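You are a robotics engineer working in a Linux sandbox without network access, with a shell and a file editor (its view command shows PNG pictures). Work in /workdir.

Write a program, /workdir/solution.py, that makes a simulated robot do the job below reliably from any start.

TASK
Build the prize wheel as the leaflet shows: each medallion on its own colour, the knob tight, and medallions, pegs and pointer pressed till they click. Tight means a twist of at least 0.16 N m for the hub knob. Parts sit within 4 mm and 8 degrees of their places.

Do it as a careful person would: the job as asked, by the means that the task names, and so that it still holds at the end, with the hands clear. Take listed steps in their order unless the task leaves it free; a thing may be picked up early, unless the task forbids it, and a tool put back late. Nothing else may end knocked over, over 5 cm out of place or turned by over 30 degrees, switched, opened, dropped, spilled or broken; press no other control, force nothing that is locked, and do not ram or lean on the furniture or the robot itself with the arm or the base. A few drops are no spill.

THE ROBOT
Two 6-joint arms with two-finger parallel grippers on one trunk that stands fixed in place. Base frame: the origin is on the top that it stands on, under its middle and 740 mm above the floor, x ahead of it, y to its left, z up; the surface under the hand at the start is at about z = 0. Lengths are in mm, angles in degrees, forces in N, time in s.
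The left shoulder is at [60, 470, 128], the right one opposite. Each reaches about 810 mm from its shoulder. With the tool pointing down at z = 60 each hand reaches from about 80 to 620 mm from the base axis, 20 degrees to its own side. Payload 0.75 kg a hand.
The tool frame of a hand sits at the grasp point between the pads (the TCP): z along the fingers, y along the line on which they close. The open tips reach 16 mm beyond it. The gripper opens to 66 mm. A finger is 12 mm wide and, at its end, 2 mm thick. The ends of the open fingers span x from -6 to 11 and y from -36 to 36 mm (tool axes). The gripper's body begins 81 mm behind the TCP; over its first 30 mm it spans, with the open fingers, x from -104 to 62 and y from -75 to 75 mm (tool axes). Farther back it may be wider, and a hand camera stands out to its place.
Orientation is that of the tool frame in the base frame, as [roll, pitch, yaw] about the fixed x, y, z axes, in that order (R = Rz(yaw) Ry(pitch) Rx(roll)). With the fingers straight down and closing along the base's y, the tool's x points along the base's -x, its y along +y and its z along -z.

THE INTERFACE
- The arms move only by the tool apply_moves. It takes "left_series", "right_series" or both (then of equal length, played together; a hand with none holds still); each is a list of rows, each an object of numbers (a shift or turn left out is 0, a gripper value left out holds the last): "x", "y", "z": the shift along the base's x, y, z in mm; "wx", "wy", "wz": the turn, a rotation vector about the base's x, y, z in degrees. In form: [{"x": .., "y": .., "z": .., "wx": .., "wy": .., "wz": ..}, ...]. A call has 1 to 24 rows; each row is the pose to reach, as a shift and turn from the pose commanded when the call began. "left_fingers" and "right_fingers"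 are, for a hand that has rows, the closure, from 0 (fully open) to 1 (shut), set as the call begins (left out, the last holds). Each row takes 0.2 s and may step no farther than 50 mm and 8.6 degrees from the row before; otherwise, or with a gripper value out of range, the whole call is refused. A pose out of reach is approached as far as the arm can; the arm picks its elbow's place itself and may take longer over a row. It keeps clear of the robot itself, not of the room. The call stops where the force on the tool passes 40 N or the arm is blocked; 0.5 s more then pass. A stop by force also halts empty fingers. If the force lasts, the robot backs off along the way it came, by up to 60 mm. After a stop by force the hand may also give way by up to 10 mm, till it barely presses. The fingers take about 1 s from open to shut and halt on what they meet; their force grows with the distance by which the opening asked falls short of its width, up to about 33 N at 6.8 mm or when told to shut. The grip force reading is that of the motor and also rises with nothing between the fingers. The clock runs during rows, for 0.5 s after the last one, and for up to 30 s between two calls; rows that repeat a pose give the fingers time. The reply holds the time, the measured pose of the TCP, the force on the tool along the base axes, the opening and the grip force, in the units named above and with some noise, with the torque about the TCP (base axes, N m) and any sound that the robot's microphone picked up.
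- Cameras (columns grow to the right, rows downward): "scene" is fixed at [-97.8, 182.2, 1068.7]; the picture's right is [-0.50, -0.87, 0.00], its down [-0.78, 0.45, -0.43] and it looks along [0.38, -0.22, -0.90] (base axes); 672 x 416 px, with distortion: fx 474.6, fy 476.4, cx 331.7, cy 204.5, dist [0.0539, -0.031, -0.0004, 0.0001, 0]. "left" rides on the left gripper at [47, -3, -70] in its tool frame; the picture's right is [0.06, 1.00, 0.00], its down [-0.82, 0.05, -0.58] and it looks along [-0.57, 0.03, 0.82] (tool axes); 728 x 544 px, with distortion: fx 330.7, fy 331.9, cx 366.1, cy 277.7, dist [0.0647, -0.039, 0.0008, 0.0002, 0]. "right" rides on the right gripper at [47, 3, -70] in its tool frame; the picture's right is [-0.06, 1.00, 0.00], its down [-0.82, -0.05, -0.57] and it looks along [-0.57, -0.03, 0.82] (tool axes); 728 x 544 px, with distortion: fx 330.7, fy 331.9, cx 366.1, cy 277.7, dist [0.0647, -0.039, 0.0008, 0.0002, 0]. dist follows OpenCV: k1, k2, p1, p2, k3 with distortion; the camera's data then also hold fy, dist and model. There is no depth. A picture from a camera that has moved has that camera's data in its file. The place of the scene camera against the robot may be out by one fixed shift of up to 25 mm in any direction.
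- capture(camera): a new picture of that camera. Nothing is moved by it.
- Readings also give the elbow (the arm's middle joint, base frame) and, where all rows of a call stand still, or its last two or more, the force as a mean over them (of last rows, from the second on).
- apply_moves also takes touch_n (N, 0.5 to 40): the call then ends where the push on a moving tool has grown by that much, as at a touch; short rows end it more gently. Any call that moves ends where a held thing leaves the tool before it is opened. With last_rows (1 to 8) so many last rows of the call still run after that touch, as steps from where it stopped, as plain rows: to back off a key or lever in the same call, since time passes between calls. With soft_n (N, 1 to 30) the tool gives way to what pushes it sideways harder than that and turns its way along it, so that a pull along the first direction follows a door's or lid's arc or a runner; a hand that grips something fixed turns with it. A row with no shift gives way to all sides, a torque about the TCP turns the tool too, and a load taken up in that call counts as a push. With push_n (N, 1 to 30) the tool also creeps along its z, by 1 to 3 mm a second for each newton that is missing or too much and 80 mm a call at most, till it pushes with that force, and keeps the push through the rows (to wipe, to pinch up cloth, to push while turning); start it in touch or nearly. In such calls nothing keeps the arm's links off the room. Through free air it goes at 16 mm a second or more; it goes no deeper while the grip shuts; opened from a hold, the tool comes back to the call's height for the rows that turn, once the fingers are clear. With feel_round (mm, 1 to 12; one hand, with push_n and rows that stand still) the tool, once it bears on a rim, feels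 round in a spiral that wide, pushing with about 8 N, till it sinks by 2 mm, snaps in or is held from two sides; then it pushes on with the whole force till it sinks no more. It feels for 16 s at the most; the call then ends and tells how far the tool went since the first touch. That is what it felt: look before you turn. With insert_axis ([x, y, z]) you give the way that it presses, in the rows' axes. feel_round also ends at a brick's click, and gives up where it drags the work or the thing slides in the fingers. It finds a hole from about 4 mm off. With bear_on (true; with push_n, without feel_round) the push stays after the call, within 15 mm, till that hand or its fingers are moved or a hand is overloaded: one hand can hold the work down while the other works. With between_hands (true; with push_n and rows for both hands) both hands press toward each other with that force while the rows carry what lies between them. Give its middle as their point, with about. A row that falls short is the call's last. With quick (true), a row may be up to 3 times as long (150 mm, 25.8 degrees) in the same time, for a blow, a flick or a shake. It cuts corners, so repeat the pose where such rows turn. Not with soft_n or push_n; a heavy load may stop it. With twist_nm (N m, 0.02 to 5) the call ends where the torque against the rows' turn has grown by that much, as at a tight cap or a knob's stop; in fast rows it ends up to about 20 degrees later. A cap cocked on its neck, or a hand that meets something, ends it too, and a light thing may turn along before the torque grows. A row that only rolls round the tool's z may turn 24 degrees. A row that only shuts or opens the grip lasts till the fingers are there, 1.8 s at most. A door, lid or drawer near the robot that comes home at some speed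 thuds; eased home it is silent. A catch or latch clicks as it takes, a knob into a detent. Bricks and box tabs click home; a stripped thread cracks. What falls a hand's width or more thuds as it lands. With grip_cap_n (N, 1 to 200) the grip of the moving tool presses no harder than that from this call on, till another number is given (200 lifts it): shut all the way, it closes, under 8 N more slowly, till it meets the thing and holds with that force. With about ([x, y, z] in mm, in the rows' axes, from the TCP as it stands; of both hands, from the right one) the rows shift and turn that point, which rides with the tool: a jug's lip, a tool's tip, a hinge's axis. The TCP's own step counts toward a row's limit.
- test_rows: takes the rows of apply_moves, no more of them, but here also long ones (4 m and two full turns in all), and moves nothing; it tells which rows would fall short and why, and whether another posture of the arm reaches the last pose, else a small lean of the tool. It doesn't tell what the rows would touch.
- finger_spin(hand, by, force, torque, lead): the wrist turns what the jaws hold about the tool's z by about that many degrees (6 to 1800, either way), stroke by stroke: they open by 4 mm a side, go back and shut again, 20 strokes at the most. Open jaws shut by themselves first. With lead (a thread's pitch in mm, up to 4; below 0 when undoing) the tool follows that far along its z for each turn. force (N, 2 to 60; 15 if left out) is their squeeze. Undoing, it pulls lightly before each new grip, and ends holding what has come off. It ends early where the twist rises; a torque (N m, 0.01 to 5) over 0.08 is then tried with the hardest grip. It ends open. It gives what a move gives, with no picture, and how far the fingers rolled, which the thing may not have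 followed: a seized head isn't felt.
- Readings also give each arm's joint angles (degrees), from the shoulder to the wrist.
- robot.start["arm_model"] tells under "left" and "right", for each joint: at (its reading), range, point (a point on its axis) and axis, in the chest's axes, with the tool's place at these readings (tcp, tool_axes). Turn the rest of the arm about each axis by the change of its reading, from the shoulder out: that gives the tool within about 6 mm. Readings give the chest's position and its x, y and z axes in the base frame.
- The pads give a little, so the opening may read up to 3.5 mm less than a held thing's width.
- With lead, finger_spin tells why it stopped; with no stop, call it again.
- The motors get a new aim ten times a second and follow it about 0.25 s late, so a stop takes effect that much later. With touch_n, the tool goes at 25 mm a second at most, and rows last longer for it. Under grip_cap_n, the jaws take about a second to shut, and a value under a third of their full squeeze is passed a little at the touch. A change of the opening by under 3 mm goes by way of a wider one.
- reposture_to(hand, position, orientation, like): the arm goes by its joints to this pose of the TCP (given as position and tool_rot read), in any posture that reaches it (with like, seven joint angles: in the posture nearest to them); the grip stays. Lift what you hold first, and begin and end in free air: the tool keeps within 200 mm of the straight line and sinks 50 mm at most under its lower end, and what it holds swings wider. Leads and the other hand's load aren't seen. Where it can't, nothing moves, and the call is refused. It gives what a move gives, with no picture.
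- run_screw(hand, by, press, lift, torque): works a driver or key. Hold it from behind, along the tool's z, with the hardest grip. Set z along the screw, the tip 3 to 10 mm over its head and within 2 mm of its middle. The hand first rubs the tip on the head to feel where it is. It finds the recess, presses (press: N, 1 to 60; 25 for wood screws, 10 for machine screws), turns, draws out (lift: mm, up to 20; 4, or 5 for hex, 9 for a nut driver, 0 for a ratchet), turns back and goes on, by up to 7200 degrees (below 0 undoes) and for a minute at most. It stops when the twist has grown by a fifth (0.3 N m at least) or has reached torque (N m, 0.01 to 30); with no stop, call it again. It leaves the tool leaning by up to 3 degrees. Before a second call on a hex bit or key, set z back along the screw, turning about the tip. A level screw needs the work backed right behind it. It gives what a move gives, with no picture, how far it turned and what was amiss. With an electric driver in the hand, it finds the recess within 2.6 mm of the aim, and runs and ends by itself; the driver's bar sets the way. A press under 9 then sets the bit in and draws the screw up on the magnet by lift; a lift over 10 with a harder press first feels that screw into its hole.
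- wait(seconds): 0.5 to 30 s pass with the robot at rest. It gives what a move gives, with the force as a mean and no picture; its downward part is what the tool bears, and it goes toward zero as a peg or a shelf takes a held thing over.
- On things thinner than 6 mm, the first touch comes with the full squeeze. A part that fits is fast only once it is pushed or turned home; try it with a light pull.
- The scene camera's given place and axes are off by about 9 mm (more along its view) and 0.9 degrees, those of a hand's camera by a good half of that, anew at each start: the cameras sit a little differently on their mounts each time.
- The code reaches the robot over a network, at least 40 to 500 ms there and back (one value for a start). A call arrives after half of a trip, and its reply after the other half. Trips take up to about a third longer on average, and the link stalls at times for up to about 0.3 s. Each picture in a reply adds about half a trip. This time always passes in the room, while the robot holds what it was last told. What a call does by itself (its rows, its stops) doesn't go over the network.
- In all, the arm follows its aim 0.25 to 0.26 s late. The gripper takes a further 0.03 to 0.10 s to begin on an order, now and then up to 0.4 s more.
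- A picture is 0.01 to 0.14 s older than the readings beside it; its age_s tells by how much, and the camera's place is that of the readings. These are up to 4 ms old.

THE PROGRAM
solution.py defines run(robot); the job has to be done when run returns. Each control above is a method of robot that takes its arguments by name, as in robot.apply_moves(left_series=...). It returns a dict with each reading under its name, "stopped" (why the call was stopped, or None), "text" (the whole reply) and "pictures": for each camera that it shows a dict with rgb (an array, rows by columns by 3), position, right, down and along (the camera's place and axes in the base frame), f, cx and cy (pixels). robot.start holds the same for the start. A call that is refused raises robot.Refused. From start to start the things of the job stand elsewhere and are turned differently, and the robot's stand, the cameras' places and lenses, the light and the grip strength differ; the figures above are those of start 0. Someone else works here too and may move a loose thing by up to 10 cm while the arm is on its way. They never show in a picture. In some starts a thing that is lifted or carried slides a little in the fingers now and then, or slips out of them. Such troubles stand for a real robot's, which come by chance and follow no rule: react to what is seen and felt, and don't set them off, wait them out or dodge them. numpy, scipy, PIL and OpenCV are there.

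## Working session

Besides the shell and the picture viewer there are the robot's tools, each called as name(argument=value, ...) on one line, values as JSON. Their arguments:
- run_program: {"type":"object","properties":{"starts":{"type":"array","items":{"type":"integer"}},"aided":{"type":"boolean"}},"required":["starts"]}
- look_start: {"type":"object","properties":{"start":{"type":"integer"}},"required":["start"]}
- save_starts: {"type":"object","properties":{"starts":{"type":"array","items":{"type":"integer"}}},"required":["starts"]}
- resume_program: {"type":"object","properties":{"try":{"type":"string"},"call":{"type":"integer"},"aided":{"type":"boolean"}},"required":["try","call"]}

Start 0 reads:
clock: 0.0
left_position: [395.5, 468.5, 246.6]
left_tool_rot: [179.9, -1.2, 180.0]
left_wrist_force: [0.1, 0.4, 0.4]
left_torque: [0.0, -0.04, -0.04]
left_opening: 65.9
left_grip_force: 0.1
left_joint angles: [0.3, -3.7, 0.0, 90.9, -0.1, 94.1, 0.2]
left_elbow: [100.3, 470.1, 430.9]
right_position: [275.4, -359.3, 254.6]
right_tool_rot: [-179.6, -0.8, -179.9]
right_wrist_force: [0.0, -0.3, -0.1]
right_torque: [0.0, 0.03, -0.03]
right_opening: 65.9
right_grip_force: 0.1
right_joint angles: [27.2, -21.3, 0.0, 106.5, 0.0, 95.8, 27.0]
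right_elbow: [11.8, -493.8, 429.0]
chest position: [-0.1, -0.1, 127.9]
chest axes: [[1.0, -0.0004, 0.0], [0.0004, 1.0, 0.0], [0.0, 0.0, 1.0]]
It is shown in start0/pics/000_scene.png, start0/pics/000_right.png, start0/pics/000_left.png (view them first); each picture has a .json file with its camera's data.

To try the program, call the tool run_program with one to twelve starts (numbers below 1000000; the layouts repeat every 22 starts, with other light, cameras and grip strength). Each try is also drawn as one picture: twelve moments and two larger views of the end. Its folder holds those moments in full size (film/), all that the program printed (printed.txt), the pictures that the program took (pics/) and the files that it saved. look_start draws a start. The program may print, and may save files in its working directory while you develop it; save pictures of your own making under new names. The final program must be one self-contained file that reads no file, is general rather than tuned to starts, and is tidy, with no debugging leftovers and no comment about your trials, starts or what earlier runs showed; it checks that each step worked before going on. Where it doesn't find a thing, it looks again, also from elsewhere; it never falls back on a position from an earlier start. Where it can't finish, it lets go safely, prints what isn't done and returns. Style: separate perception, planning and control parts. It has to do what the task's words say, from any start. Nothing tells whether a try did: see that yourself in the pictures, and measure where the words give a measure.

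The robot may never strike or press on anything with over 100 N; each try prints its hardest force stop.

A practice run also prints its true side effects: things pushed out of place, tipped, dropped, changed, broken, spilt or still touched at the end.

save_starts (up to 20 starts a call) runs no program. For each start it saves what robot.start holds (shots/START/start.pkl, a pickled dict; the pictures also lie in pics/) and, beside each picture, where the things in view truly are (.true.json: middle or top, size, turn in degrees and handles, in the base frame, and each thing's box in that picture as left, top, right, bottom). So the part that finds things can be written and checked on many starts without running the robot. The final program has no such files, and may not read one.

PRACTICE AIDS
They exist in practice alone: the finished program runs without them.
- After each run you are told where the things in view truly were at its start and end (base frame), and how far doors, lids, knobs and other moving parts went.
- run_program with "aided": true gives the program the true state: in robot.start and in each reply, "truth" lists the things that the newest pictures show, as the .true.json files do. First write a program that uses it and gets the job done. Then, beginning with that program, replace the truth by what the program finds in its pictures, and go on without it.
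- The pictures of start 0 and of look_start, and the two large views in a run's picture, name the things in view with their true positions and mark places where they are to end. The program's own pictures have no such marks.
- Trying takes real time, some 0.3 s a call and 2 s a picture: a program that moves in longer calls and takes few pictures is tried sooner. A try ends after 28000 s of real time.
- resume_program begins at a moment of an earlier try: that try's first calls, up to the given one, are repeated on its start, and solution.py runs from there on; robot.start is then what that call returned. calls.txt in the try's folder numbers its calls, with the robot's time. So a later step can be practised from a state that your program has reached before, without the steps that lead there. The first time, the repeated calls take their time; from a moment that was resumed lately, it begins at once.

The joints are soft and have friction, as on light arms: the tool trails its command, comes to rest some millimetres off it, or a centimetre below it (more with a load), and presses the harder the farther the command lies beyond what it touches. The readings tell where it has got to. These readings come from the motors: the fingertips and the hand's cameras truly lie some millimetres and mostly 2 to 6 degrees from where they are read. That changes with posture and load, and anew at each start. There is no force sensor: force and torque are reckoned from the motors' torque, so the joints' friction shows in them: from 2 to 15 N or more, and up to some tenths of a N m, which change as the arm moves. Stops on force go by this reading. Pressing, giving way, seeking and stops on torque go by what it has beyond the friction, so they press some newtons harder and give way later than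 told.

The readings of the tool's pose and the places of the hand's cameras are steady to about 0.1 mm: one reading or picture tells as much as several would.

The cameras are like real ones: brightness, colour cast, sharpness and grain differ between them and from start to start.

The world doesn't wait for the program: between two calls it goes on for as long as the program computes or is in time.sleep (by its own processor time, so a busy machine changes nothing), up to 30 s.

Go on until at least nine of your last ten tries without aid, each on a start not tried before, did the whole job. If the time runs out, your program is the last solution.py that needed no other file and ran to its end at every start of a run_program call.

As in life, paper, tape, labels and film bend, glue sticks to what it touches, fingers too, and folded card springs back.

```bash
cd /workdir; ls -laR . | head -50; cat start0/pics/*.json; nproc; free -g; python3 -c "import cv2, scipy, numpy; print(cv2.__version__, scipy.__version__, numpy.__version__)"; pip list 2>/dev/null
```

```text
.:
total 16
drwxr-xr-x  4 agent agent 4096 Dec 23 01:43 .
drwxr-xr-x 22 root  root  4096 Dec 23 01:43 ..
drwxr-xr-x  2 agent agent 4096 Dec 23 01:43 pics
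drwxr-xr-x  3 agent agent 4096 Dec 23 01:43 start0

./pics:
total 8
drwxr-xr-x 2 agent agent 4096 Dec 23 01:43 .
drwxr-xr-x 4 agent agent 4096 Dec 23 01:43 ..

./start0:
total 12
drwxr-xr-x 3 agent agent 4096 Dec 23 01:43 .
drwxr-xr-x 4 agent agent 4096 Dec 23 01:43 ..
drwxr-xr-x 2 agent agent 4096 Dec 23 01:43 pics

./start0/pics:
total 1376
drwxr-xr-x 2 agent agent   4096 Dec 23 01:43 .
drwxr-xr-x 3 agent agent   4096 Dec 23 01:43 ..
-rw-r--r-- 1 agent agent    271 Jan  1  1970 000_left.json
-rw-r--r-- 1 agent agent 420629 Jan  1  1970 000_left.png
-rw-r--r-- 1 agent agent    275 Jan  1  1970 000_right.json
-rw-r--r-- 1 agent agent 486514 Jan  1  1970 000_right.png
-rw-r--r-- 1 agent agent    275 Jan  1  1970 000_scene.json
-rw-r--r-- 1 agent agent 478755 Jan  1  1970 000_scene.png
{"position": [349.7, 465.4, 318.2], "right": [-0.0594, 0.9982, 0.004], "down": [0.8289, 0.0471, 0.5575], "along": [0.5563, 0.0365, -0.8302], "f": 330.7, "cx": 366.1, "cy": 277.7, "fy": 331.9, "dist": [0.0647, -0.039, 0.0008, 0.0002, 0], "model": "radial", "age_s": 0.028}{"position": [229.5, -355.5, 325.2], "right": [0.0585, 0.9983, -0.0065], "down": [0.8251, -0.0447, 0.5631], "along": [0.5619, -0.0383, -0.8263], "f": 330.7, "cx": 366.1, "cy": 277.7, "fy": 331.9, "dist": [0.0647, -0.039, 0.0008, 0.0002, 0], "model": "radial", "age_s": 0.016}{"position": [-97.8, 182.2, 1068.7], "right": [-0.5004, -0.8658, 0.0], "down": [-0.7796, 0.4507, -0.4348], "along": [0.3765, -0.2176, -0.9005], "f": 474.6, "cx": 331.7, "cy": 204.5, "fy": 476.4, "dist": [0.0539, -0.031, -0.0004, 0.0001, 0], "model": "radial", "age_s": 0.044}2
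               total        used        free      shared  buff/cache   available
Mem:               3           0           3           0           0           3
Swap:              0           0           0
4.12.0 1.16.1 2.3.5
```

View /workdir/start0/pics/000_scene.png

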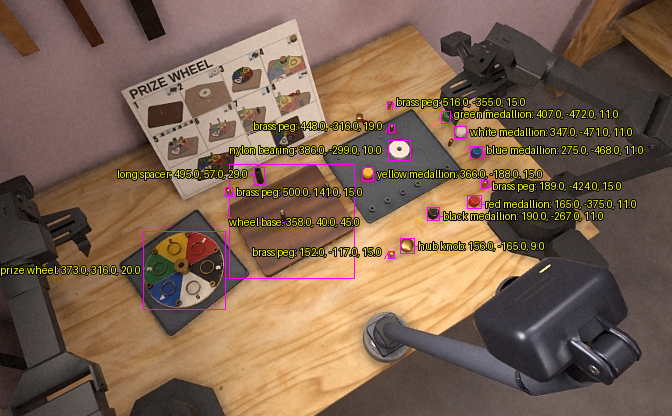

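View /workdir/start0/pics/000_right.png

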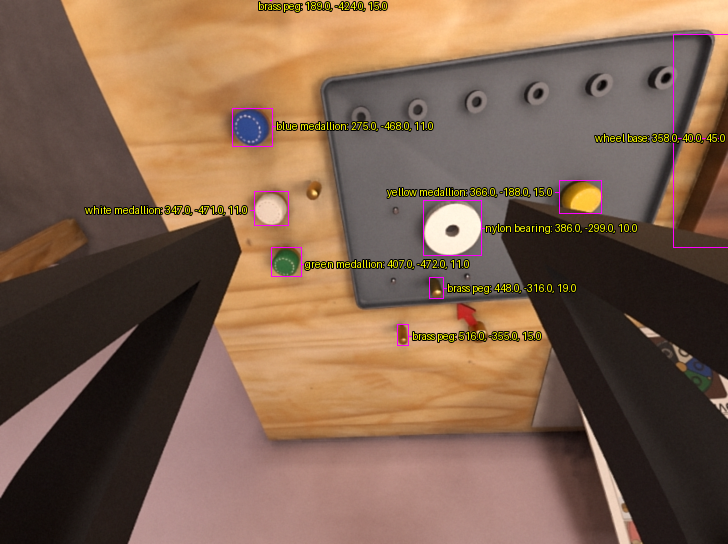

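View /workdir/start0/pics/000_left.png

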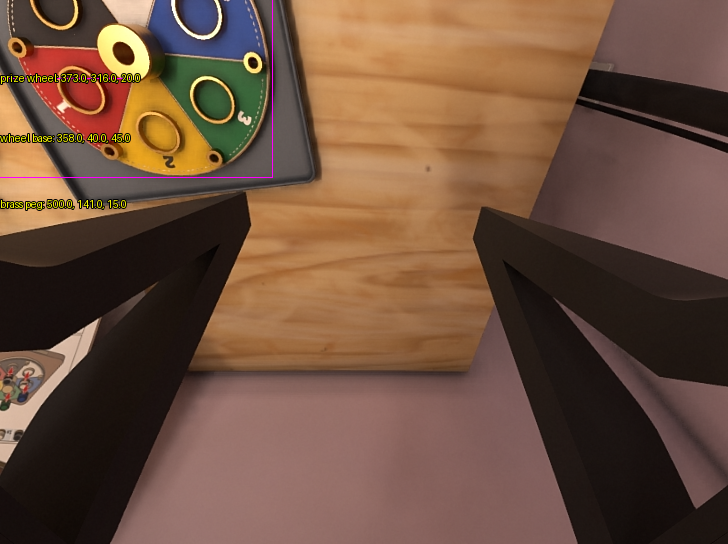

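save_starts(starts=[0,1,2,3,4,5,6,7,8,9,10,11])

```text
shots/0: start.pkl, pics/000_scene.true.json, pics/000_right.true.json, pics/000_left.true.json
shots/1: start.pkl, pics/000_scene.true.json, pics/000_right.true.json, pics/000_left.true.json
shots/2: start.pkl, pics/000_scene.true.json, pics/000_right.true.json, pics/000_left.true.json
shots/3: start.pkl, pics/000_scene.true.json, pics/000_right.true.json, pics/000_left.true.json
shots/4: start.pkl, pics/000_scene.true.json, pics/000_right.true.json, pics/000_left.true.json
shots/5: start.pkl, pics/000_scene.true.json, pics/000_right.true.json, pics/000_left.true.json
shots/6: start.pkl, pics/000_scene.true.json, pics/000_right.true.json, pics/000_left.true.json
shots/7: start.pkl, pics/000_scene.true.json, pics/000_right.true.json, pics/000_left.true.json
shots/8: start.pkl, pics/000_scene.true.json, pics/000_right.true.json, pics/000_left.true.json
shots/9: start.pkl, pics/000_scene.true.json, pics/000_right.true.json, pics/000_left.true.json
shots/10: start.pkl, pics/000_scene.true.json, pics/000_right.true.json, pics/000_left.true.json
shots/11: start.pkl, pics/000_scene.true.json, pics/000_right.true.json, pics/000_left.true.json
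```

save_starts(starts=[12,13,14,15,16,17,18,19,20,21])

```text
shots/12: start.pkl, pics/000_scene.true.json, pics/000_right.true.json, pics/000_left.true.json
shots/13: start.pkl, pics/000_scene.true.json, pics/000_right.true.json, pics/000_left.true.json
shots/14: start.pkl, pics/000_scene.true.json, pics/000_right.true.json, pics/000_left.true.json
shots/15: start.pkl, pics/000_scene.true.json, pics/000_right.true.json, pics/000_left.true.json
shots/16: start.pkl, pics/000_scene.true.json, pics/000_right.true.json, pics/000_left.true.json
shots/17: start.pkl, pics/000_scene.true.json, pics/000_right.true.json, pics/000_left.true.json
shots/18: start.pkl, pics/000_scene.true.json, pics/000_right.true.json, pics/000_left.true.json
shots/19: start.pkl, pics/000_scene.true.json, pics/000_right.true.json, pics/000_left.true.json
shots/20: start.pkl, pics/000_scene.true.json, pics/000_right.true.json, pics/000_left.true.json
shots/21: start.pkl, pics/000_scene.true.json, pics/000_right.true.json, pics/000_left.true.json
```

```bash
cd /workdir; ls shots/0 shots/0/pics; cat shots/0/pics/000_scene.true.json; echo; cat shots/0/pics/000_right.true.json; echo; python3 -c "
import pickle
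d=pickle.load(open('shots/0/start.pkl','rb'))
for k,v in d.items():
    if k=='pictures':
        for c,p in v.items(): print(c,{a:(b if a!='rgb' else b.shape) for a,b in p.items()})
    else: print(k,':',v)
"
```

```text
shots/0:
pics
start.pkl

shots/0/pics:
000_left.json
000_left.png
000_left.true.json
000_right.json
000_right.png
000_right.true.json
000_scene.json
000_scene.png
000_scene.true.json
{"time_s": 0.0, "things": [{"name": "wheel base", "centre": [358.0, 40.0, 45.0], "size": [250.0, 210.0, 91.0], "yaw": -90.0, "tilt": 0, "foot_top_z": [0.0, 91.0], "box": [229, 164, 354, 278]}, {"name": "nylon bearing", "centre": [386.0, -299.0, 10.0], "size": [54.0, 54.0, 12.0], "yaw": 112.0, "tilt": 0, "foot_top_z": [4.0, 16.0], "box": [388, 140, 410, 160]}, {"name": "prize wheel", "centre": [373.0, 316.0, 20.0], "size": [184.0, 184.0, 32.0], "yaw": -60.0, "tilt": 0, "foot_top_z": [4.0, 36.0], "box": [143, 231, 225, 309]}, {"name": "long spacer", "centre": [495.0, 57.0, 29.0], "size": [18.0, 18.0, 58.0], "yaw": -103.0, "tilt": 0, "foot_top_z": [0.0, 58.0], "box": [254, 167, 264, 184]}, {"name": "red medallion", "centre": [165.0, -375.0, 11.0], "size": [27.0, 27.0, 21.0], "yaw": -103.0, "tilt": 0, "foot_top_z": [0.0, 21.0], "box": [467, 195, 481, 208]}, {"name": "yellow medallion", "centre": [366.0, -188.0, 15.0], "size": [27.0, 27.0, 21.0], "yaw": -4.0, "tilt": 0, "foot_top_z": [4.0, 25.0], "box": [362, 167, 373, 180]}, {"name": "green medallion", "centre": [407.0, -472.0, 11.0], "size": [27.0, 27.0, 21.0], "yaw": 142.0, "tilt": 0, "foot_top_z": [0.0, 21.0], "box": [441, 111, 450, 123]}, {"name": "blue medallion", "centre": [275.0, -468.0, 11.0], "size": [27.0, 27.0, 21.0], "yaw": 102.0, "tilt": 0, "foot_top_z": [0.0, 21.0], "box": [470, 146, 482, 159]}, {"name": "white medallion",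 "centre": [347.0, -471.0, 11.0], "size": [27.0, 27.0, 21.0], "yaw": -126.0, "tilt": 0, "foot_top_z": [0.0, 21.0], "box": [454, 126, 466, 138]}, {"name": "hub knob", "centre": [156.0, -165.0, 9.0], "size": [32.0, 32.0, 18.0], "yaw": -68.0, "tilt": 0, "foot_top_z": [0.0, 18.0], "box": [400, 238, 414, 253]}, {"name": "black medallion", "centre": [190.0, -267.0, 11.0], "size": [27.0, 27.0, 21.0], "yaw": 89.0, "tilt": 0, "foot_top_z": [0.0, 21.0], "box": [427, 207, 439, 220]}, {"name": "brass peg", "centre": [500.0, 141.0, 15.0], "size": [12.0, 12.0, 30.0], "yaw": -75.0, "tilt": 0, "foot_top_z": [0.0, 30.0], "box": [225, 187, 232, 196]}, {"name": "brass peg", "centre": [189.0, -424.0, 15.0], "size": [12.0, 12.0, 30.0], "yaw": -10.0, "tilt": 0, "foot_top_z": [0.0, 30.0], "box": [481, 180, 488, 188]}, {"name": "brass peg", "centre": [152.0, -117.0, 15.0], "size": [12.0, 12.0, 30.0], "yaw": 141.0, "tilt": 0, "foot_top_z": [0.0, 30.0], "box": [388, 251, 394, 258]}, {"name": "brass peg", "centre": [448.0, -316.0, 19.0], "size": [12.0, 12.0, 30.0], "yaw": 136.0, "tilt": 0, "foot_top_z": [4.0, 34.0], "box": [389, 124, 394, 132]}, {"name": "brass peg", "centre": [516.0, -355.0, 15.0], "size": [12.0, 12.0, 30.0], "yaw": -59.0, "tilt": 0, "foot_top_z": [0.0, 30.0], "box": [387, 101, 392, 109]}]}
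{"time_s": 0.0, "things": [{"name": "wheel base", "centre": [358.0, 40.0, 45.0], "size": [250.0, 210.0, 91.0], "yaw": -90.0, "tilt": 0, "foot_top_z": [0.0, 91.0], "box": [673, 34, 763, 247]}, {"name": "nylon bearing", "centre": [386.0, -299.0, 10.0], "size": [54.0, 54.0, 12.0], "yaw": 112.0, "tilt": 0, "foot_top_z": [4.0, 16.0], "box": [423, 200, 481, 255]}, {"name": "prize wheel", "centre": [373.0, 316.0, 20.0], "size": [184.0, 184.0, 32.0], "yaw": -60.0, "tilt": 0, "foot_top_z": [4.0, 36.0]}, {"name": "long spacer", "centre": [495.0, 57.0, 29.0], "size": [18.0, 18.0, 58.0], "yaw": -103.0, "tilt": 0, "foot_top_z": [0.0, 58.0]}, {"name": "red medallion", "centre": [165.0, -375.0, 11.0], "size": [27.0, 27.0, 21.0], "yaw": -103.0, "tilt": 0, "foot_top_z": [0.0, 21.0]}, {"name": "yellow medallion", "centre": [366.0, -188.0, 15.0], "size": [27.0, 27.0, 21.0], "yaw": -4.0, "tilt": 0, "foot_top_z": [4.0, 25.0], "box": [559, 180, 601, 213]}, {"name": "green medallion", "centre": [407.0, -472.0, 11.0], "size": [27.0, 27.0, 21.0], "yaw": 142.0, "tilt": 0, "foot_top_z": [0.0, 21.0], "box": [271, 247, 301, 276]}, {"name": "blue medallion", "centre": [275.0, -468.0, 11.0], "size": [27.0, 27.0, 21.0], "yaw": 102.0, "tilt": 0, "foot_top_z": [0.0, 21.0], "box": [232, 108, 272, 146]}, {"name": "white medallion", "centre": [347.0, -471.0, 11.0], "size": [27.0, 27.0, 21.0], "yaw": -126.0, "tilt": 0, "foot_top_z": [0.0, 21.0], "box": [254, 191, 288, 225]}, {"name": "hub knob", "centre": [156.0, -165.0, 9.0], "size": [32.0, 32.0, 18.0], "yaw": -68.0, "tilt": 0, "foot_top_z": [0.0, 18.0]}, {"name": "black medallion", "centre": [190.0, -267.0, 11.0], "size": [27.0, 27.0, 21.0], "yaw": 89.0, "tilt": 0, "foot_top_z": [0.0, 21.0]}, {"name": "brass peg", "centre": [500.0, 141.0, 15.0], "size": [12.0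, 12.0, 30.0], "yaw": -75.0, "tilt": 0, "foot_top_z": [0.0, 30.0]}, {"name": "brass peg", "centre": [189.0, -424.0, 15.0], "size": [12.0, 12.0, 30.0], "yaw": -10.0, "tilt": 0, "foot_top_z": [0.0, 30.0], "box": [258, -22, 284, -6]}, {"name": "brass peg", "centre": [152.0, -117.0, 15.0], "size": [12.0, 12.0, 30.0], "yaw": 141.0, "tilt": 0, "foot_top_z": [0.0, 30.0]}, {"name": "brass peg", "centre": [448.0, -316.0, 19.0], "size": [12.0, 12.0, 30.0], "yaw": 136.0, "tilt": 0, "foot_top_z": [4.0, 34.0], "box": [429, 277, 443, 298]}, {"name": "brass peg", "centre": [516.0, -355.0, 15.0], "size": [12.0, 12.0, 30.0], "yaw": -59.0, "tilt": 0, "foot_top_z": [0.0, 30.0], "box": [397, 324, 408, 345]}]}
stopped : None
text : clock: 0.0
left_position: [395.5, 468.5, 246.6]
left_tool_rot: [179.9, -1.2, 180.0]
left_wrist_force: [0.1, 0.4, 0.4]
left_torque: [0.0, -0.04, -0.04]
left_opening: 65.9
left_grip_force: 0.1
left_joint angles: [0.3, -3.7, 0.0, 90.9, -0.1, 94.1, 0.2]
left_elbow: [100.3, 470.1, 430.9]
right_position: [275.4, -359.3, 254.6]
right_tool_rot: [-179.6, -0.8, -179.9]
right_wrist_force: [0.0, -0.3, -0.1]
right_torque: [0.0, 0.03, -0.03]
right_opening: 65.9
right_grip_force: 0.1
right_joint angles: [27.2, -21.3, 0.0, 106.5, 0.0, 95.8, 27.0]
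right_elbow: [11.8, -493.8, 429.0]
chest position: [-0.1, -0.1, 127.9]
chest axes: [[1.0, -0.0004, 0.0], [0.0004, 1.0, 0.0], [0.0, 0.0, 1.0]]
clock : 0.0
left_position : [395.5, 468.5, 246.6]
left_tool_rot : [179.9, -1.2, 180.0]
left_wrist_force : [0.1, 0.4, 0.4]
left_torque : [0.0, -0.04, -0.04]
left_opening : 65.9
left_grip_force : 0.1
left_joint angles : [0.3, -3.7, 0.0, 90.9, -0.1, 94.1, 0.2]
left_elbow : [100.3, 470.1, 430.9]
right_position : [275.4, -359.3, 254.6]
right_tool_rot : [-179.6, -0.8, -179.9]
right_wrist_force : [0.0, -0.3, -0.1]
right_torque : [0.0, 0.03, -0.03]
right_opening : 65.9
right_grip_force : 0.1
right_joint angles : [27.2, -21.3, 0.0, 106.5, 0.0, 95.8, 27.0]
right_elbow : [11.8, -493.8, 429.0]
chest position : [-0.1, -0.1, 127.9]
chest axes : [[1.0, -0.0004, 0.0], [0.0004, 1.0, 0.0], [0.0, 0.0, 1.0]]
scene {'position': array([ -97.8,  182.2, 1068.7]), 'right': array([-0.5004, -0.8658,  0.    ]), 'down': array([-0.7796,  0.4507, -0.4348]), 'along': array([ 0.3765, -0.2176, -0.9005]), 'f': 474.6, 'cx': 331.7, 'cy': 204.5, 'fy': 476.4, 'dist': array([ 0.0539, -0.031 , -0.0004,  0.0001,  0.    ]), 'model': 'radial', 'age_s': 0.044, 'rgb': (416, 672, 3)}
right {'position': array([ 229.5, -355.5,  325.2]), 'right': array([ 0.0585,  0.9983, -0.0065]), 'down': array([ 0.8251, -0.0447,  0.5631]), 'along': array([ 0.5619, -0.0383, -0.8263]), 'f': 330.7, 'cx': 366.1, 'cy': 277.7, 'fy': 331.9, 'dist': array([ 0.0647, -0.039 ,  0.0008,  0.0002,  0.    ]), 'model': 'radial', 'age_s': 0.016, 'rgb': (544, 728, 3)}
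left {'position': array([349.7, 465.4, 318.2]), 'right': array([-0.0594,  0.9982,  0.004 ]), 'down': array([0.8289, 0.0471, 0.5575]), 'along': array([ 0.5563,  0.0365, -0.8302]), 'f': 330.7, 'cx': 366.1, 'cy': 277.7, 'fy': 331.9, 'dist': array([ 0.0647, -0.039 ,  0.0008,  0.0002,  0.    ]), 'model': 'radial', 'age_s': 0.028, 'rgb': (544, 728, 3)}
arm_model : {'left': {'at': [0.27, -3.74, 0.0, 90.85, -0.11, 94.12, 0.25], 'range': [[-175.0, 175.0], [-104.0, 70.0], [0.0, 0.0], [2.0, 178.0], [-175.0, 175.0], [-105.0, 126.0], [-175.0, 175.0]], 'point': [[60.0, 470.0, -48.0], [60.0, 470.0, 0.0], [60.0, 470.0, 0.0], [99.8, 469.8, 303.3], [299.6, 468.9, 313.4], [399.4, 468.4, 318.4], [397.2, 468.6, 213.7]], 'axis': [[0.0, 0.0, -1.0], [0.0047, 1.0, 0.0], [0.0, 0.0, 0.0], [0.0047, 1.0, 0.0], [-0.9987, 0.0047, -0.0504], [0.0046, 1.0, 0.002], [0.0215, -0.0021, 0.9998]], 'slides': [False, False, False, False, False, False, False], 'tcp': [395.2, 468.8, 118.7], 'tool_axes': [[-0.9998, -0.0006, 0.0207], [-0.0006, 1.0, 0.0021], [-0.0207, 0.0021, -0.9998]]}, 'right': {'at': [27.16, -21.29, 0.0, 106.47, 0.04, 95.76, 26.98], 'range': [[-175.0, 175.0], [-104.0, 70.0], [0.0, 0.0], [2.0, 178.0], [-175.0, 175.0], [-105.0, 126.0], [-175.0, 175.0]], 'point': [[60.0, -470.0, -48.0], [60.0, -470.0, 0.0], [60.0, -470.0, 0.0], [12.5, -494.4, 301.2], [189.8, -403.4, 318.0], [278.4, -357.9, 326.4], [276.9, -358.6, 221.7]], 'axis': [[0.0, 0.0, 1.0], [-0.4565, 0.8897, 0.0], [0.0, 0.0, 0.0], [-0.4565, 0.8897, 0.0], [0.8866, 0.4549, 0.084], [-0.4566, 0.8897, 0.0008], [-0.015, -0.0068, -0.9999]], 'slides': [False, False, False, False, False, False, False], 'tcp': [275.5, -359.3, 126.7], 'tool_axes': [[-0.9999, -0.0024, 0.0142], [-0.0025, 1.0, -0.0068], [-0.0142, -0.0068, -0.9999]]}}
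```

```bash
cd /workdir; mkdir -p dev out; cat > dev/mont.py <<'E'
import pickle,cv2,numpy as np,sys
for k,ss in enumerate([range(0,6),range(6,12),range(12,18),range(18,22)]):
    ims=[]
    for s in ss:
        d=pickle.load(open(f'shots/{s}/start.pkl','rb'))
        im=d['pictures']['scene']['rgb'][:,:,::-1].copy()
        im=cv2.resize(im,None,fx=1.4,fy=1.4,interpolation=cv2.INTER_CUBIC)
        cv2.putText(im,str(s),(10,30),0,1,(0,255,255),2)
        ims.append(im)
    while len(ims)<6: ims.append(ims[0]*0)
    cv2.imwrite(f'out/m{k}.png',np.vstack([np.hstack(ims[i:i+2]) for i in (0,2,4)]))
E
python3 dev/mont.py; python3 -c "
import json,pickle
for s in range(22):
    d=pickle.load(open(f'shots/{s}/start.pkl','rb'))
    print('==',s,d['left_position'],d['right_position'],d['chest position'],d['pictures']['scene']['position'],d['pictures']['scene']['along'])
    for t in json.load(open(f'shots/{s}/pics/000_scene.true.json'))['things']:
        if s<4 or not('medal' in t['name'] or 'peg' in t['name']): print('  ',t['name'],t['centre'],t['size'],t['yaw'],t['tilt'])
"
```

```text
== 0 [395.5, 468.5, 246.6] [275.4, -359.3, 254.6] [-0.1, -0.1, 127.9] [ -97.8  182.2 1068.7] [ 0.3765 -0.2176 -0.9005]
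   wheel base [358.0, 40.0, 45.0] [250.0, 210.0, 91.0] -90.0 0
   nylon bearing [386.0, -299.0, 10.0] [54.0, 54.0, 12.0] 112.0 0
   prize wheel [373.0, 316.0, 20.0] [184.0, 184.0, 32.0] -60.0 0
   long spacer [495.0, 57.0, 29.0] [18.0, 18.0, 58.0] -103.0 0
   red medallion [165.0, -375.0, 11.0] [27.0, 27.0, 21.0] -103.0 0
   yellow medallion [366.0, -188.0, 15.0] [27.0, 27.0, 21.0] -4.0 0
   green medallion [407.0, -472.0, 11.0] [27.0, 27.0, 21.0] 142.0 0
   blue medallion [275.0, -468.0, 11.0] [27.0, 27.0, 21.0] 102.0 0
   white medallion [347.0, -471.0, 11.0] [27.0, 27.0, 21.0] -126.0 0
   hub knob [156.0, -165.0, 9.0] [32.0, 32.0, 18.0] -68.0 0
   black medallion [190.0, -267.0, 11.0] [27.0, 27.0, 21.0] 89.0 0
   brass peg [500.0, 141.0, 15.0] [12.0, 12.0, 30.0] -75.0 0
   brass peg [189.0, -424.0, 15.0] [12.0, 12.0, 30.0] -10.0 0
   brass peg [152.0, -117.0, 15.0] [12.0, 12.0, 30.0] 141.0 0
   brass peg [448.0, -316.0, 19.0] [12.0, 12.0, 30.0] 136.0 0
   brass peg [516.0, -355.0, 15.0] [12.0, 12.0, 30.0] -59.0 0
== 1 [334.4, 111.8, 214.5] [281.9, -213.2, 291.9] [-0.1, 0.0, 128.1] [  42.9   88.9 1067.2] [ 0.2531 -0.0746 -0.9646]
   wheel base [308.0, 90.0, 45.0] [250.0, 210.0, 91.0] -90.0 0
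   nylon bearing [103.0, -151.0, 6.0] [54.0, 54.0, 12.0] -12.0 0
   prize wheel [309.0, 386.0, 20.0] [184.0, 184.0, 32.0] -88.0 0
   long spacer [324.0, -435.0, 29.0] [18.0, 18.0, 58.0] -50.0 0
   red medallion [380.0, -335.0, 15.0] [27.0, 27.0, 21.0] 51.0 0
   yellow medallion [245.0, -124.0, 15.0] [27.0, 27.0, 21.0] -147.0 0
   green medallion [474.0, -148.0, 11.0] [27.0, 27.0, 21.0] -18.0 0
   blue medallion [330.0, -295.0, 15.0] [27.0, 27.0, 21.0] 13.0 0
   white medallion [464.0, 2.0, 11.0] [27.0, 27.0, 21.0] 39.0 0
   hub knob [467.0, -315.0, 9.0] [32.0, 32.0, 18.0] -123.0 0
   black medallion [457.0, -256.0, 11.0] [27.0, 27.0, 21.0] -13.0 0
   brass peg [240.0, -222.0, 19.0] [12.0, 12.0, 30.0] 144.0 0
   brass peg [454.0, -41.0, 15.0] [12.0, 12.0, 30.0] 8.0 0
   brass peg [135.0, -32.0, 15.0] [12.0, 12.0, 30.0] 103.0 0
   brass peg [255.0, -319.0, 10.0] [12.0, 12.0, 30.0] 104.0 90
   brass peg [215.0, -307.0, 10.0] [12.0, 12.0, 30.0] -123.0 90
== 2 [289.3, -8.5, 203.8] [298.1, -382.3, 281.0] [-0.1, -0.1, 128.1] [ -24.8 -135.5 1087.2] [ 0.2544  0.0328 -0.9665]
   wheel base [266.0, -21.0, 45.0] [250.0, 210.0, 91.0] -90.0 0
   nylon bearing [344.0, -530.0, 6.0] [54.0, 54.0, 12.0] -73.0 0
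   prize wheel [261.0, 300.0, 20.0] [184.0, 184.0, 32.0] -95.0 0
   long spacer [116.0, -252.0, 29.0] [18.0, 18.0, 58.0] -9.0 0
   red medallion [233.0, -313.0, 15.0] [27.0, 27.0, 21.0] 5.0 0
   yellow medallion [67.0, -190.0, 11.0] [27.0, 27.0, 21.0] -25.0 0
   green medallion [417.0, -236.0, 11.0] [27.0, 27.0, 21.0] 171.0 0
   blue medallion [414.0, -50.0, 11.0] [27.0, 27.0, 21.0] -163.0 0
   white medallion [306.0, -305.0, 15.0] [27.0, 27.0, 21.0] -5.0 0
   hub knob [412.0, -183.0, 9.0] [32.0, 32.0, 18.0] -72.0 0
   black medallion [343.0, -223.0, 15.0] [27.0, 27.0, 21.0] 38.0 0
   brass peg [125.0, -125.0, 15.0] [12.0, 12.0, 30.0] 129.0 0
   brass peg [408.0, -302.0, 15.0] [12.0, 12.0, 30.0] 82.0 0
   brass peg [309.0, -346.0, 19.0] [12.0, 12.0, 30.0] -171.0 0
   brass peg [232.0, -376.0, 19.0] [12.0, 12.0, 30.0] 102.0 0
   brass peg [204.0, -233.0, 19.0] [12.0, 12.0, 30.0] -141.0 0
== 3 [350.0, 35.3, 213.3] [400.0, -382.4, 255.4] [-0.2, 0.0, 127.9] [-261.4 -189.8 1394.5] [ 0.3543  0.0898 -0.9308]
   wheel base [308.0, 90.0, 45.0] [250.0, 210.0, 91.0] -90.0 0
   nylon bearing [104.0, -197.0, 6.0] [54.0, 54.0, 12.0] -117.0 0
   prize wheel [356.0, 351.0, 20.0] [184.0, 184.0, 32.0] -75.0 0
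   long spacer [120.0, -289.0, 29.0] [18.0, 18.0, 58.0] 77.0 0
   red medallion [183.0, -385.0, 11.0] [27.0, 27.0, 21.0] -129.0 0
   yellow medallion [466.0, -330.0, 11.0] [27.0, 27.0, 21.0] 96.0 0
   green medallion [454.0, -392.0, 11.0] [27.0, 27.0, 21.0] -32.0 0
   blue medallion [246.0, -252.0, 15.0] [27.0, 27.0, 21.0] -169.0 0
   white medallion [456.0, -14.0, 11.0] [27.0, 27.0, 21.0] 53.0 0
   hub knob [404.0, -278.0, 13.0] [32.0, 32.0, 18.0] -123.0 0
   black medallion [455.0, -181.0, 11.0] [27.0, 27.0, 21.0] -79.0 0
   brass peg [322.0, -231.0, 19.0] [12.0, 12.0, 30.0] -89.0 0
   brass peg [419.0, -196.0, 19.0] [12.0, 12.0, 30.0] 101.0 0
   brass peg [466.0, -65.0, 15.0] [12.0, 12.0, 30.0] 64.0 0
   brass peg [458.0, -234.0, 15.0] [12.0, 12.0, 30.0] -94.0 0
   brass peg [371.0, -381.0, 15.0] [12.0, 12.0, 30.0] -147.0 0
== 4 [394.7, 471.9, 202.1] [260.6, -327.7, 334.7] [-0.1, -0.1, 128.0] [-119.5   -2.3 1089.8] [ 0.3595  0.0115 -0.9331]
   wheel base [358.0, 40.0, 45.0] [250.0, 210.0, 91.0] -90.0 0
   nylon bearing [363.0, -352.0, 10.0] [54.0, 54.0, 12.0] -90.0 0
   prize wheel [375.0, 344.0, 20.0] [184.0, 184.0, 32.0] -98.0 0
   long spacer [499.0, -54.0, 29.0] [18.0, 18.0, 58.0] 54.0 0
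   hub knob [425.0, -508.0, 9.0] [32.0, 32.0, 18.0] -30.0 0
== 5 [340.1, 92.0, 214.7] [295.6, -194.2, 274.4] [0.1, -0.2, 128.1] [ -11.3  177.5 1101.1] [ 0.3107 -0.1179 -0.9432]
   wheel base [308.0, 90.0, 45.0] [250.0, 210.0, 91.0] -90.0 0
   nylon bearing [328.0, -412.0, 6.0] [54.0, 54.0, 12.0] 49.0 0
   prize wheel [324.0, 401.0, 20.0] [184.0, 184.0, 32.0] -67.0 0
   long spacer [274.0, -215.0, 33.0] [18.0, 18.0, 58.0] -10.0 0
   hub knob [391.0, -130.0, 13.0] [32.0, 32.0, 18.0] -30.0 0
== 6 [395.3, 468.5, 242.6] [312.8, -429.8, 248.6] [-0.3, 0.1, 128.1] [-133.4  559.5  857.5] [ 0.4753 -0.5548 -0.6829]
   wheel base [368.0, 43.0, 45.0] [250.0, 210.0, 91.0] -87.0 0
   nylon bearing [363.0, -352.0, 10.0] [54.0, 54.0, 12.0] -90.0 0
   prize wheel [353.0, 342.0, 20.0] [184.0, 184.0, 32.0] -99.0 0
   long spacer [397.0, -228.0, 33.0] [18.0, 18.0, 58.0] -127.0 0
   hub knob [237.0, -467.0, 9.0] [32.0, 32.0, 18.0] -124.0 0
== 7 [395.8, 470.8, 261.7] [297.0, -360.7, 267.5] [-0.1, -0.0, 128.0] [-262.7   13.8 1397.4] [ 0.3839  0.0143 -0.9233]
   wheel base [358.0, 40.0, 45.0] [250.0, 210.0, 91.0] -90.0 0
   nylon bearing [529.0, -441.0, 6.0] [54.0, 54.0, 12.0] 155.0 0
   prize wheel [408.0, 336.0, 20.0] [184.0, 184.0, 32.0] -73.0 0
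   long spacer [463.0, -344.0, 33.0] [18.0, 18.0, 58.0] 28.0 0
   hub knob [411.0, -438.0, 9.0] [32.0, 32.0, 18.0] -152.0 0
== 8 [394.5, 468.9, 201.6] [292.2, -437.1, 333.0] [-0.1, 0.1, 128.0] [ -98.2 -147.8 1408.5] [ 0.2757  0.074  -0.9584]
   wheel base [358.0, 90.0, 45.0] [250.0, 210.0, 91.0] -90.0 0
   nylon bearing [131.0, -274.0, 6.0] [54.0, 54.0, 12.0] -103.0 0
   prize wheel [365.0, 389.0, 20.0] [184.0, 184.0, 32.0] -72.0 0
   long spacer [438.0, -167.0, 33.0] [18.0, 18.0, 58.0] -62.0 0
   hub knob [526.0, -202.0, 9.0] [32.0, 32.0, 18.0] -43.0 0
== 9 [345.9, 67.5, 214.6] [343.1, -318.1, 275.2] [0.1, 0.0, 128.1] [-292.7  119.3 1412.5] [ 0.4048 -0.0897 -0.91  ]
   wheel base [358.0, 40.0, 45.0] [250.0, 210.0, 91.0] -90.0 0
   nylon bearing [525.0, -264.0, 6.0] [54.0, 54.0, 12.0] -80.0 0
   prize wheel [402.0, 326.0, 20.0] [184.0, 184.0, 32.0] -65.0 0
   long spacer [423.0, -185.0, 33.0] [18.0, 18.0, 58.0] -31.0 0
   hub knob [206.0, -465.0, 9.0] [32.0, 32.0, 18.0] -16.0 0
== 10 [286.8, 16.1, 213.7] [301.5, -290.1, 279.7] [-0.1, -0.1, 128.1] [ -62.1 -137.2 1460.8] [ 0.2146  0.0445 -0.9757]
   wheel base [358.0, 40.0, 45.0] [250.0, 210.0, 91.0] -90.0 0
   nylon bearing [533.0, -263.0, 6.0] [54.0, 54.0, 12.0] 130.0 0
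   prize wheel [376.0, 340.0, 20.0] [184.0, 184.0, 32.0] -59.0 0
   long spacer [341.0, -301.0, 33.0] [18.0, 18.0, 58.0] -177.0 0
   hub knob [327.0, -386.0, 13.0] [32.0, 32.0, 18.0] 164.0 0
== 11 [395.6, 471.3, 263.6] [293.9, -436.2, 271.6] [0.0, 0.0, 127.9] [   8.3   39.  1146.2] [ 0.1993 -0.018  -0.9798]
   wheel base [310.0, 89.0, 45.0] [250.0, 210.0, 91.0] -89.0 0
   nylon bearing [364.0, -202.0, 10.0] [54.0, 54.0, 12.0] -172.0 0
   prize wheel [308.0, 407.0, 20.0] [184.0, 184.0, 32.0] -82.0 0
   long spacer [264.0, -135.0, 33.0] [18.0, 18.0, 58.0] 42.0 0
   hub knob [280.0, -231.0, 13.0] [32.0, 32.0, 18.0] 177.0 0
== 12 [345.9, 68.8, 214.0] [365.0, -202.4, 216.0] [0.1, -0.1, 128.0] [  58.9  -24.1 1065.7] [ 0.2853 -0.0173 -0.9583]
   wheel base [358.0, 40.0, 45.0] [250.0, 210.0, 91.0] -90.0 0
   nylon bearing [273.0, -453.0, 6.0] [54.0, 54.0, 12.0] 45.0 0
   prize wheel [370.0, 302.0, 20.0] [184.0, 184.0, 32.0] -69.0 0
   long spacer [466.0, -193.0, 33.0] [18.0, 18.0, 58.0] 176.0 0
   hub knob [453.0, -456.0, 9.0] [32.0, 32.0, 18.0] 52.0 0
== 13 [396.5, 468.6, 284.4] [311.5, -351.8, 290.7] [-0.1, -0.2, 127.9] [-104.4   -0.  1087. ] [ 0.3121 -0.0044 -0.9501]
   wheel base [258.0, 90.0, 45.0] [250.0, 210.0, 91.0] -90.0 0
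   nylon bearing [31.0, -233.0, 6.0] [54.0, 54.0, 12.0] 132.0 0
   prize wheel [255.0, 389.0, 20.0] [184.0, 184.0, 32.0] -80.0 0
   long spacer [397.0, 150.0, 29.0] [18.0, 18.0, 58.0] -8.0 0
   hub knob [297.0, -307.0, 13.0] [32.0, 32.0, 18.0] 9.0 0
== 14 [395.0, 468.4, 237.1] [254.4, -372.6, 243.7] [0.0, -0.1, 128.0] [  19.8  -19.5 1156.3] [ 0.1807  0.0085 -0.9835]
   wheel base [358.0, 40.0, 45.0] [250.0, 210.0, 91.0] -90.0 0
   nylon bearing [517.0, -359.0, 6.0] [54.0, 54.0, 12.0] -107.0 0
   prize wheel [354.0, 347.0, 20.0] [184.0, 184.0, 32.0] -89.0 0
   long spacer [425.0, -472.0, 29.0] [18.0, 18.0, 58.0] 89.0 0
   hub knob [507.0, -490.0, 9.0] [32.0, 32.0, 18.0] -72.0 0
== 15 [395.6, 468.2, 240.1] [322.7, -349.5, 247.9] [-0.1, 0.1, 128.0] [  27.   130.4 1114.1] [ 0.2436 -0.1315 -0.9609]
   wheel base [308.0, 90.0, 45.0] [250.0, 210.0, 91.0] -90.0 0
   nylon bearing [467.0, -214.0, 6.0] [54.0, 54.0, 12.0] -139.0 0
   prize wheel [346.0, 390.0, 20.0] [184.0, 184.0, 32.0] -74.0 0
   long spacer [387.0, -201.0, 33.0] [18.0, 18.0, 58.0] -120.0 0
   hub knob [75.0, -199.0, 9.0] [32.0, 32.0, 18.0] -32.0 0
== 16 [286.8, 22.0, 214.1] [344.0, -350.4, 237.6] [-0.0, 0.1, 127.8] [ -33.6 -179.1 1091.6] [ 0.2377  0.0776 -0.9682]
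   wheel base [308.0, 88.0, 45.0] [250.0, 210.0, 91.0] -89.0 0
   nylon bearing [208.0, -393.0, 6.0] [54.0, 54.0, 12.0] 113.0 0
   prize wheel [308.0, 388.0, 20.0] [184.0, 184.0, 32.0] -84.0 0
   long spacer [137.0, -254.0, 29.0] [18.0, 18.0, 58.0] -46.0 0
   hub knob [324.0, -208.0, 13.0] [32.0, 32.0, 18.0] 171.0 0
== 17 [396.5, 468.7, 281.8] [382.6, -358.9, 288.4] [-0.1, 0.1, 128.1] [-106.3   52.6 1069.6] [ 0.4295 -0.0171 -0.9029]
   wheel base [358.0, 40.0, 45.0] [250.0, 210.0, 91.0] -90.0 0
   nylon bearing [506.0, -298.0, 6.0] [54.0, 54.0, 12.0] -10.0 0
   prize wheel [394.0, 309.0, 20.0] [184.0, 184.0, 32.0] -75.0 0
   long spacer [502.0, -417.0, 29.0] [18.0, 18.0, 58.0] 66.0 0
   hub knob [380.0, -494.0, 9.0] [32.0, 32.0, 18.0] 133.0 0
== 18 [287.9, -8.9, 209.7] [363.5, -323.0, 283.8] [-0.0, -0.0, 128.0] [  57.1  106.2 1090.8] [ 0.2503 -0.1279 -0.9597]
   wheel base [308.0, 90.0, 45.0] [250.0, 210.0, 91.0] -90.0 0
   nylon bearing [301.0, -273.0, 10.0] [54.0, 54.0, 12.0] 54.0 0
   prize wheel [331.0, 365.0, 20.0] [184.0, 184.0, 32.0] -66.0 0
   long spacer [174.0, -139.0, 29.0] [18.0, 18.0, 58.0] -33.0 0
   hub knob [480.0, -244.0, 9.0] [32.0, 32.0, 18.0] 128.0 0
== 19 [351.3, 26.3, 215.4] [335.5, -249.5, 269.1] [-0.0, 0.0, 128.1] [-158.9   38.8 1101.2] [ 0.3578 -0.0082 -0.9338]
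   wheel base [371.0, 99.0, 45.0] [250.0, 210.0, 91.0] -90.0 0
   nylon bearing [290.0, -387.0, 6.0] [54.0, 54.0, 12.0] -116.0 0
   prize wheel [365.0, 381.0, 20.0] [184.0, 184.0, 32.0] -55.0 0
   long spacer [179.0, -158.0, 29.0] [18.0, 18.0, 58.0] 100.0 0
   hub knob [382.0, -429.0, 9.0] [32.0, 32.0, 18.0] 161.0 0
== 20 [396.2, 471.0, 270.3] [309.6, -281.7, 276.9] [0.1, 0.1, 128.0] [ -86.3   86.9 1448. ] [ 0.3335 -0.0744 -0.9398]
   wheel base [358.0, 90.0, 45.0] [250.0, 210.0, 91.0] -90.0 0
   nylon bearing [458.0, -409.0, 6.0] [54.0, 54.0, 12.0] -120.0 0
   prize wheel [379.0, 399.0, 20.0] [184.0, 184.0, 32.0] -58.0 0
   long spacer [508.0, -26.0, 29.0] [18.0, 18.0, 58.0] 14.0 0
   hub knob [147.0, -68.0, 9.0] [32.0, 32.0, 18.0] 10.0 0
== 21 [287.6, -7.9, 214.2] [334.4, -252.0, 267.4] [-0.1, -0.1, 128.0] [-290.2 -572.6  714.5] [ 0.4814  0.5463 -0.6854]
   wheel base [213.0, 81.0, 45.0] [250.0, 210.0, 91.0] -89.0 0
   nylon bearing [-25.0, -268.0, 6.0] [54.0, 54.0, 12.0] -136.0 0
   prize wheel [240.0, 354.0, 20.0] [184.0, 184.0, 32.0] -74.0 0
   long spacer [365.0, -35.0, 29.0] [18.0, 18.0, 58.0] 92.0 0
   hub knob [371.0, -212.0, 9.0] [32.0, 32.0, 18.0] -77.0 0
```

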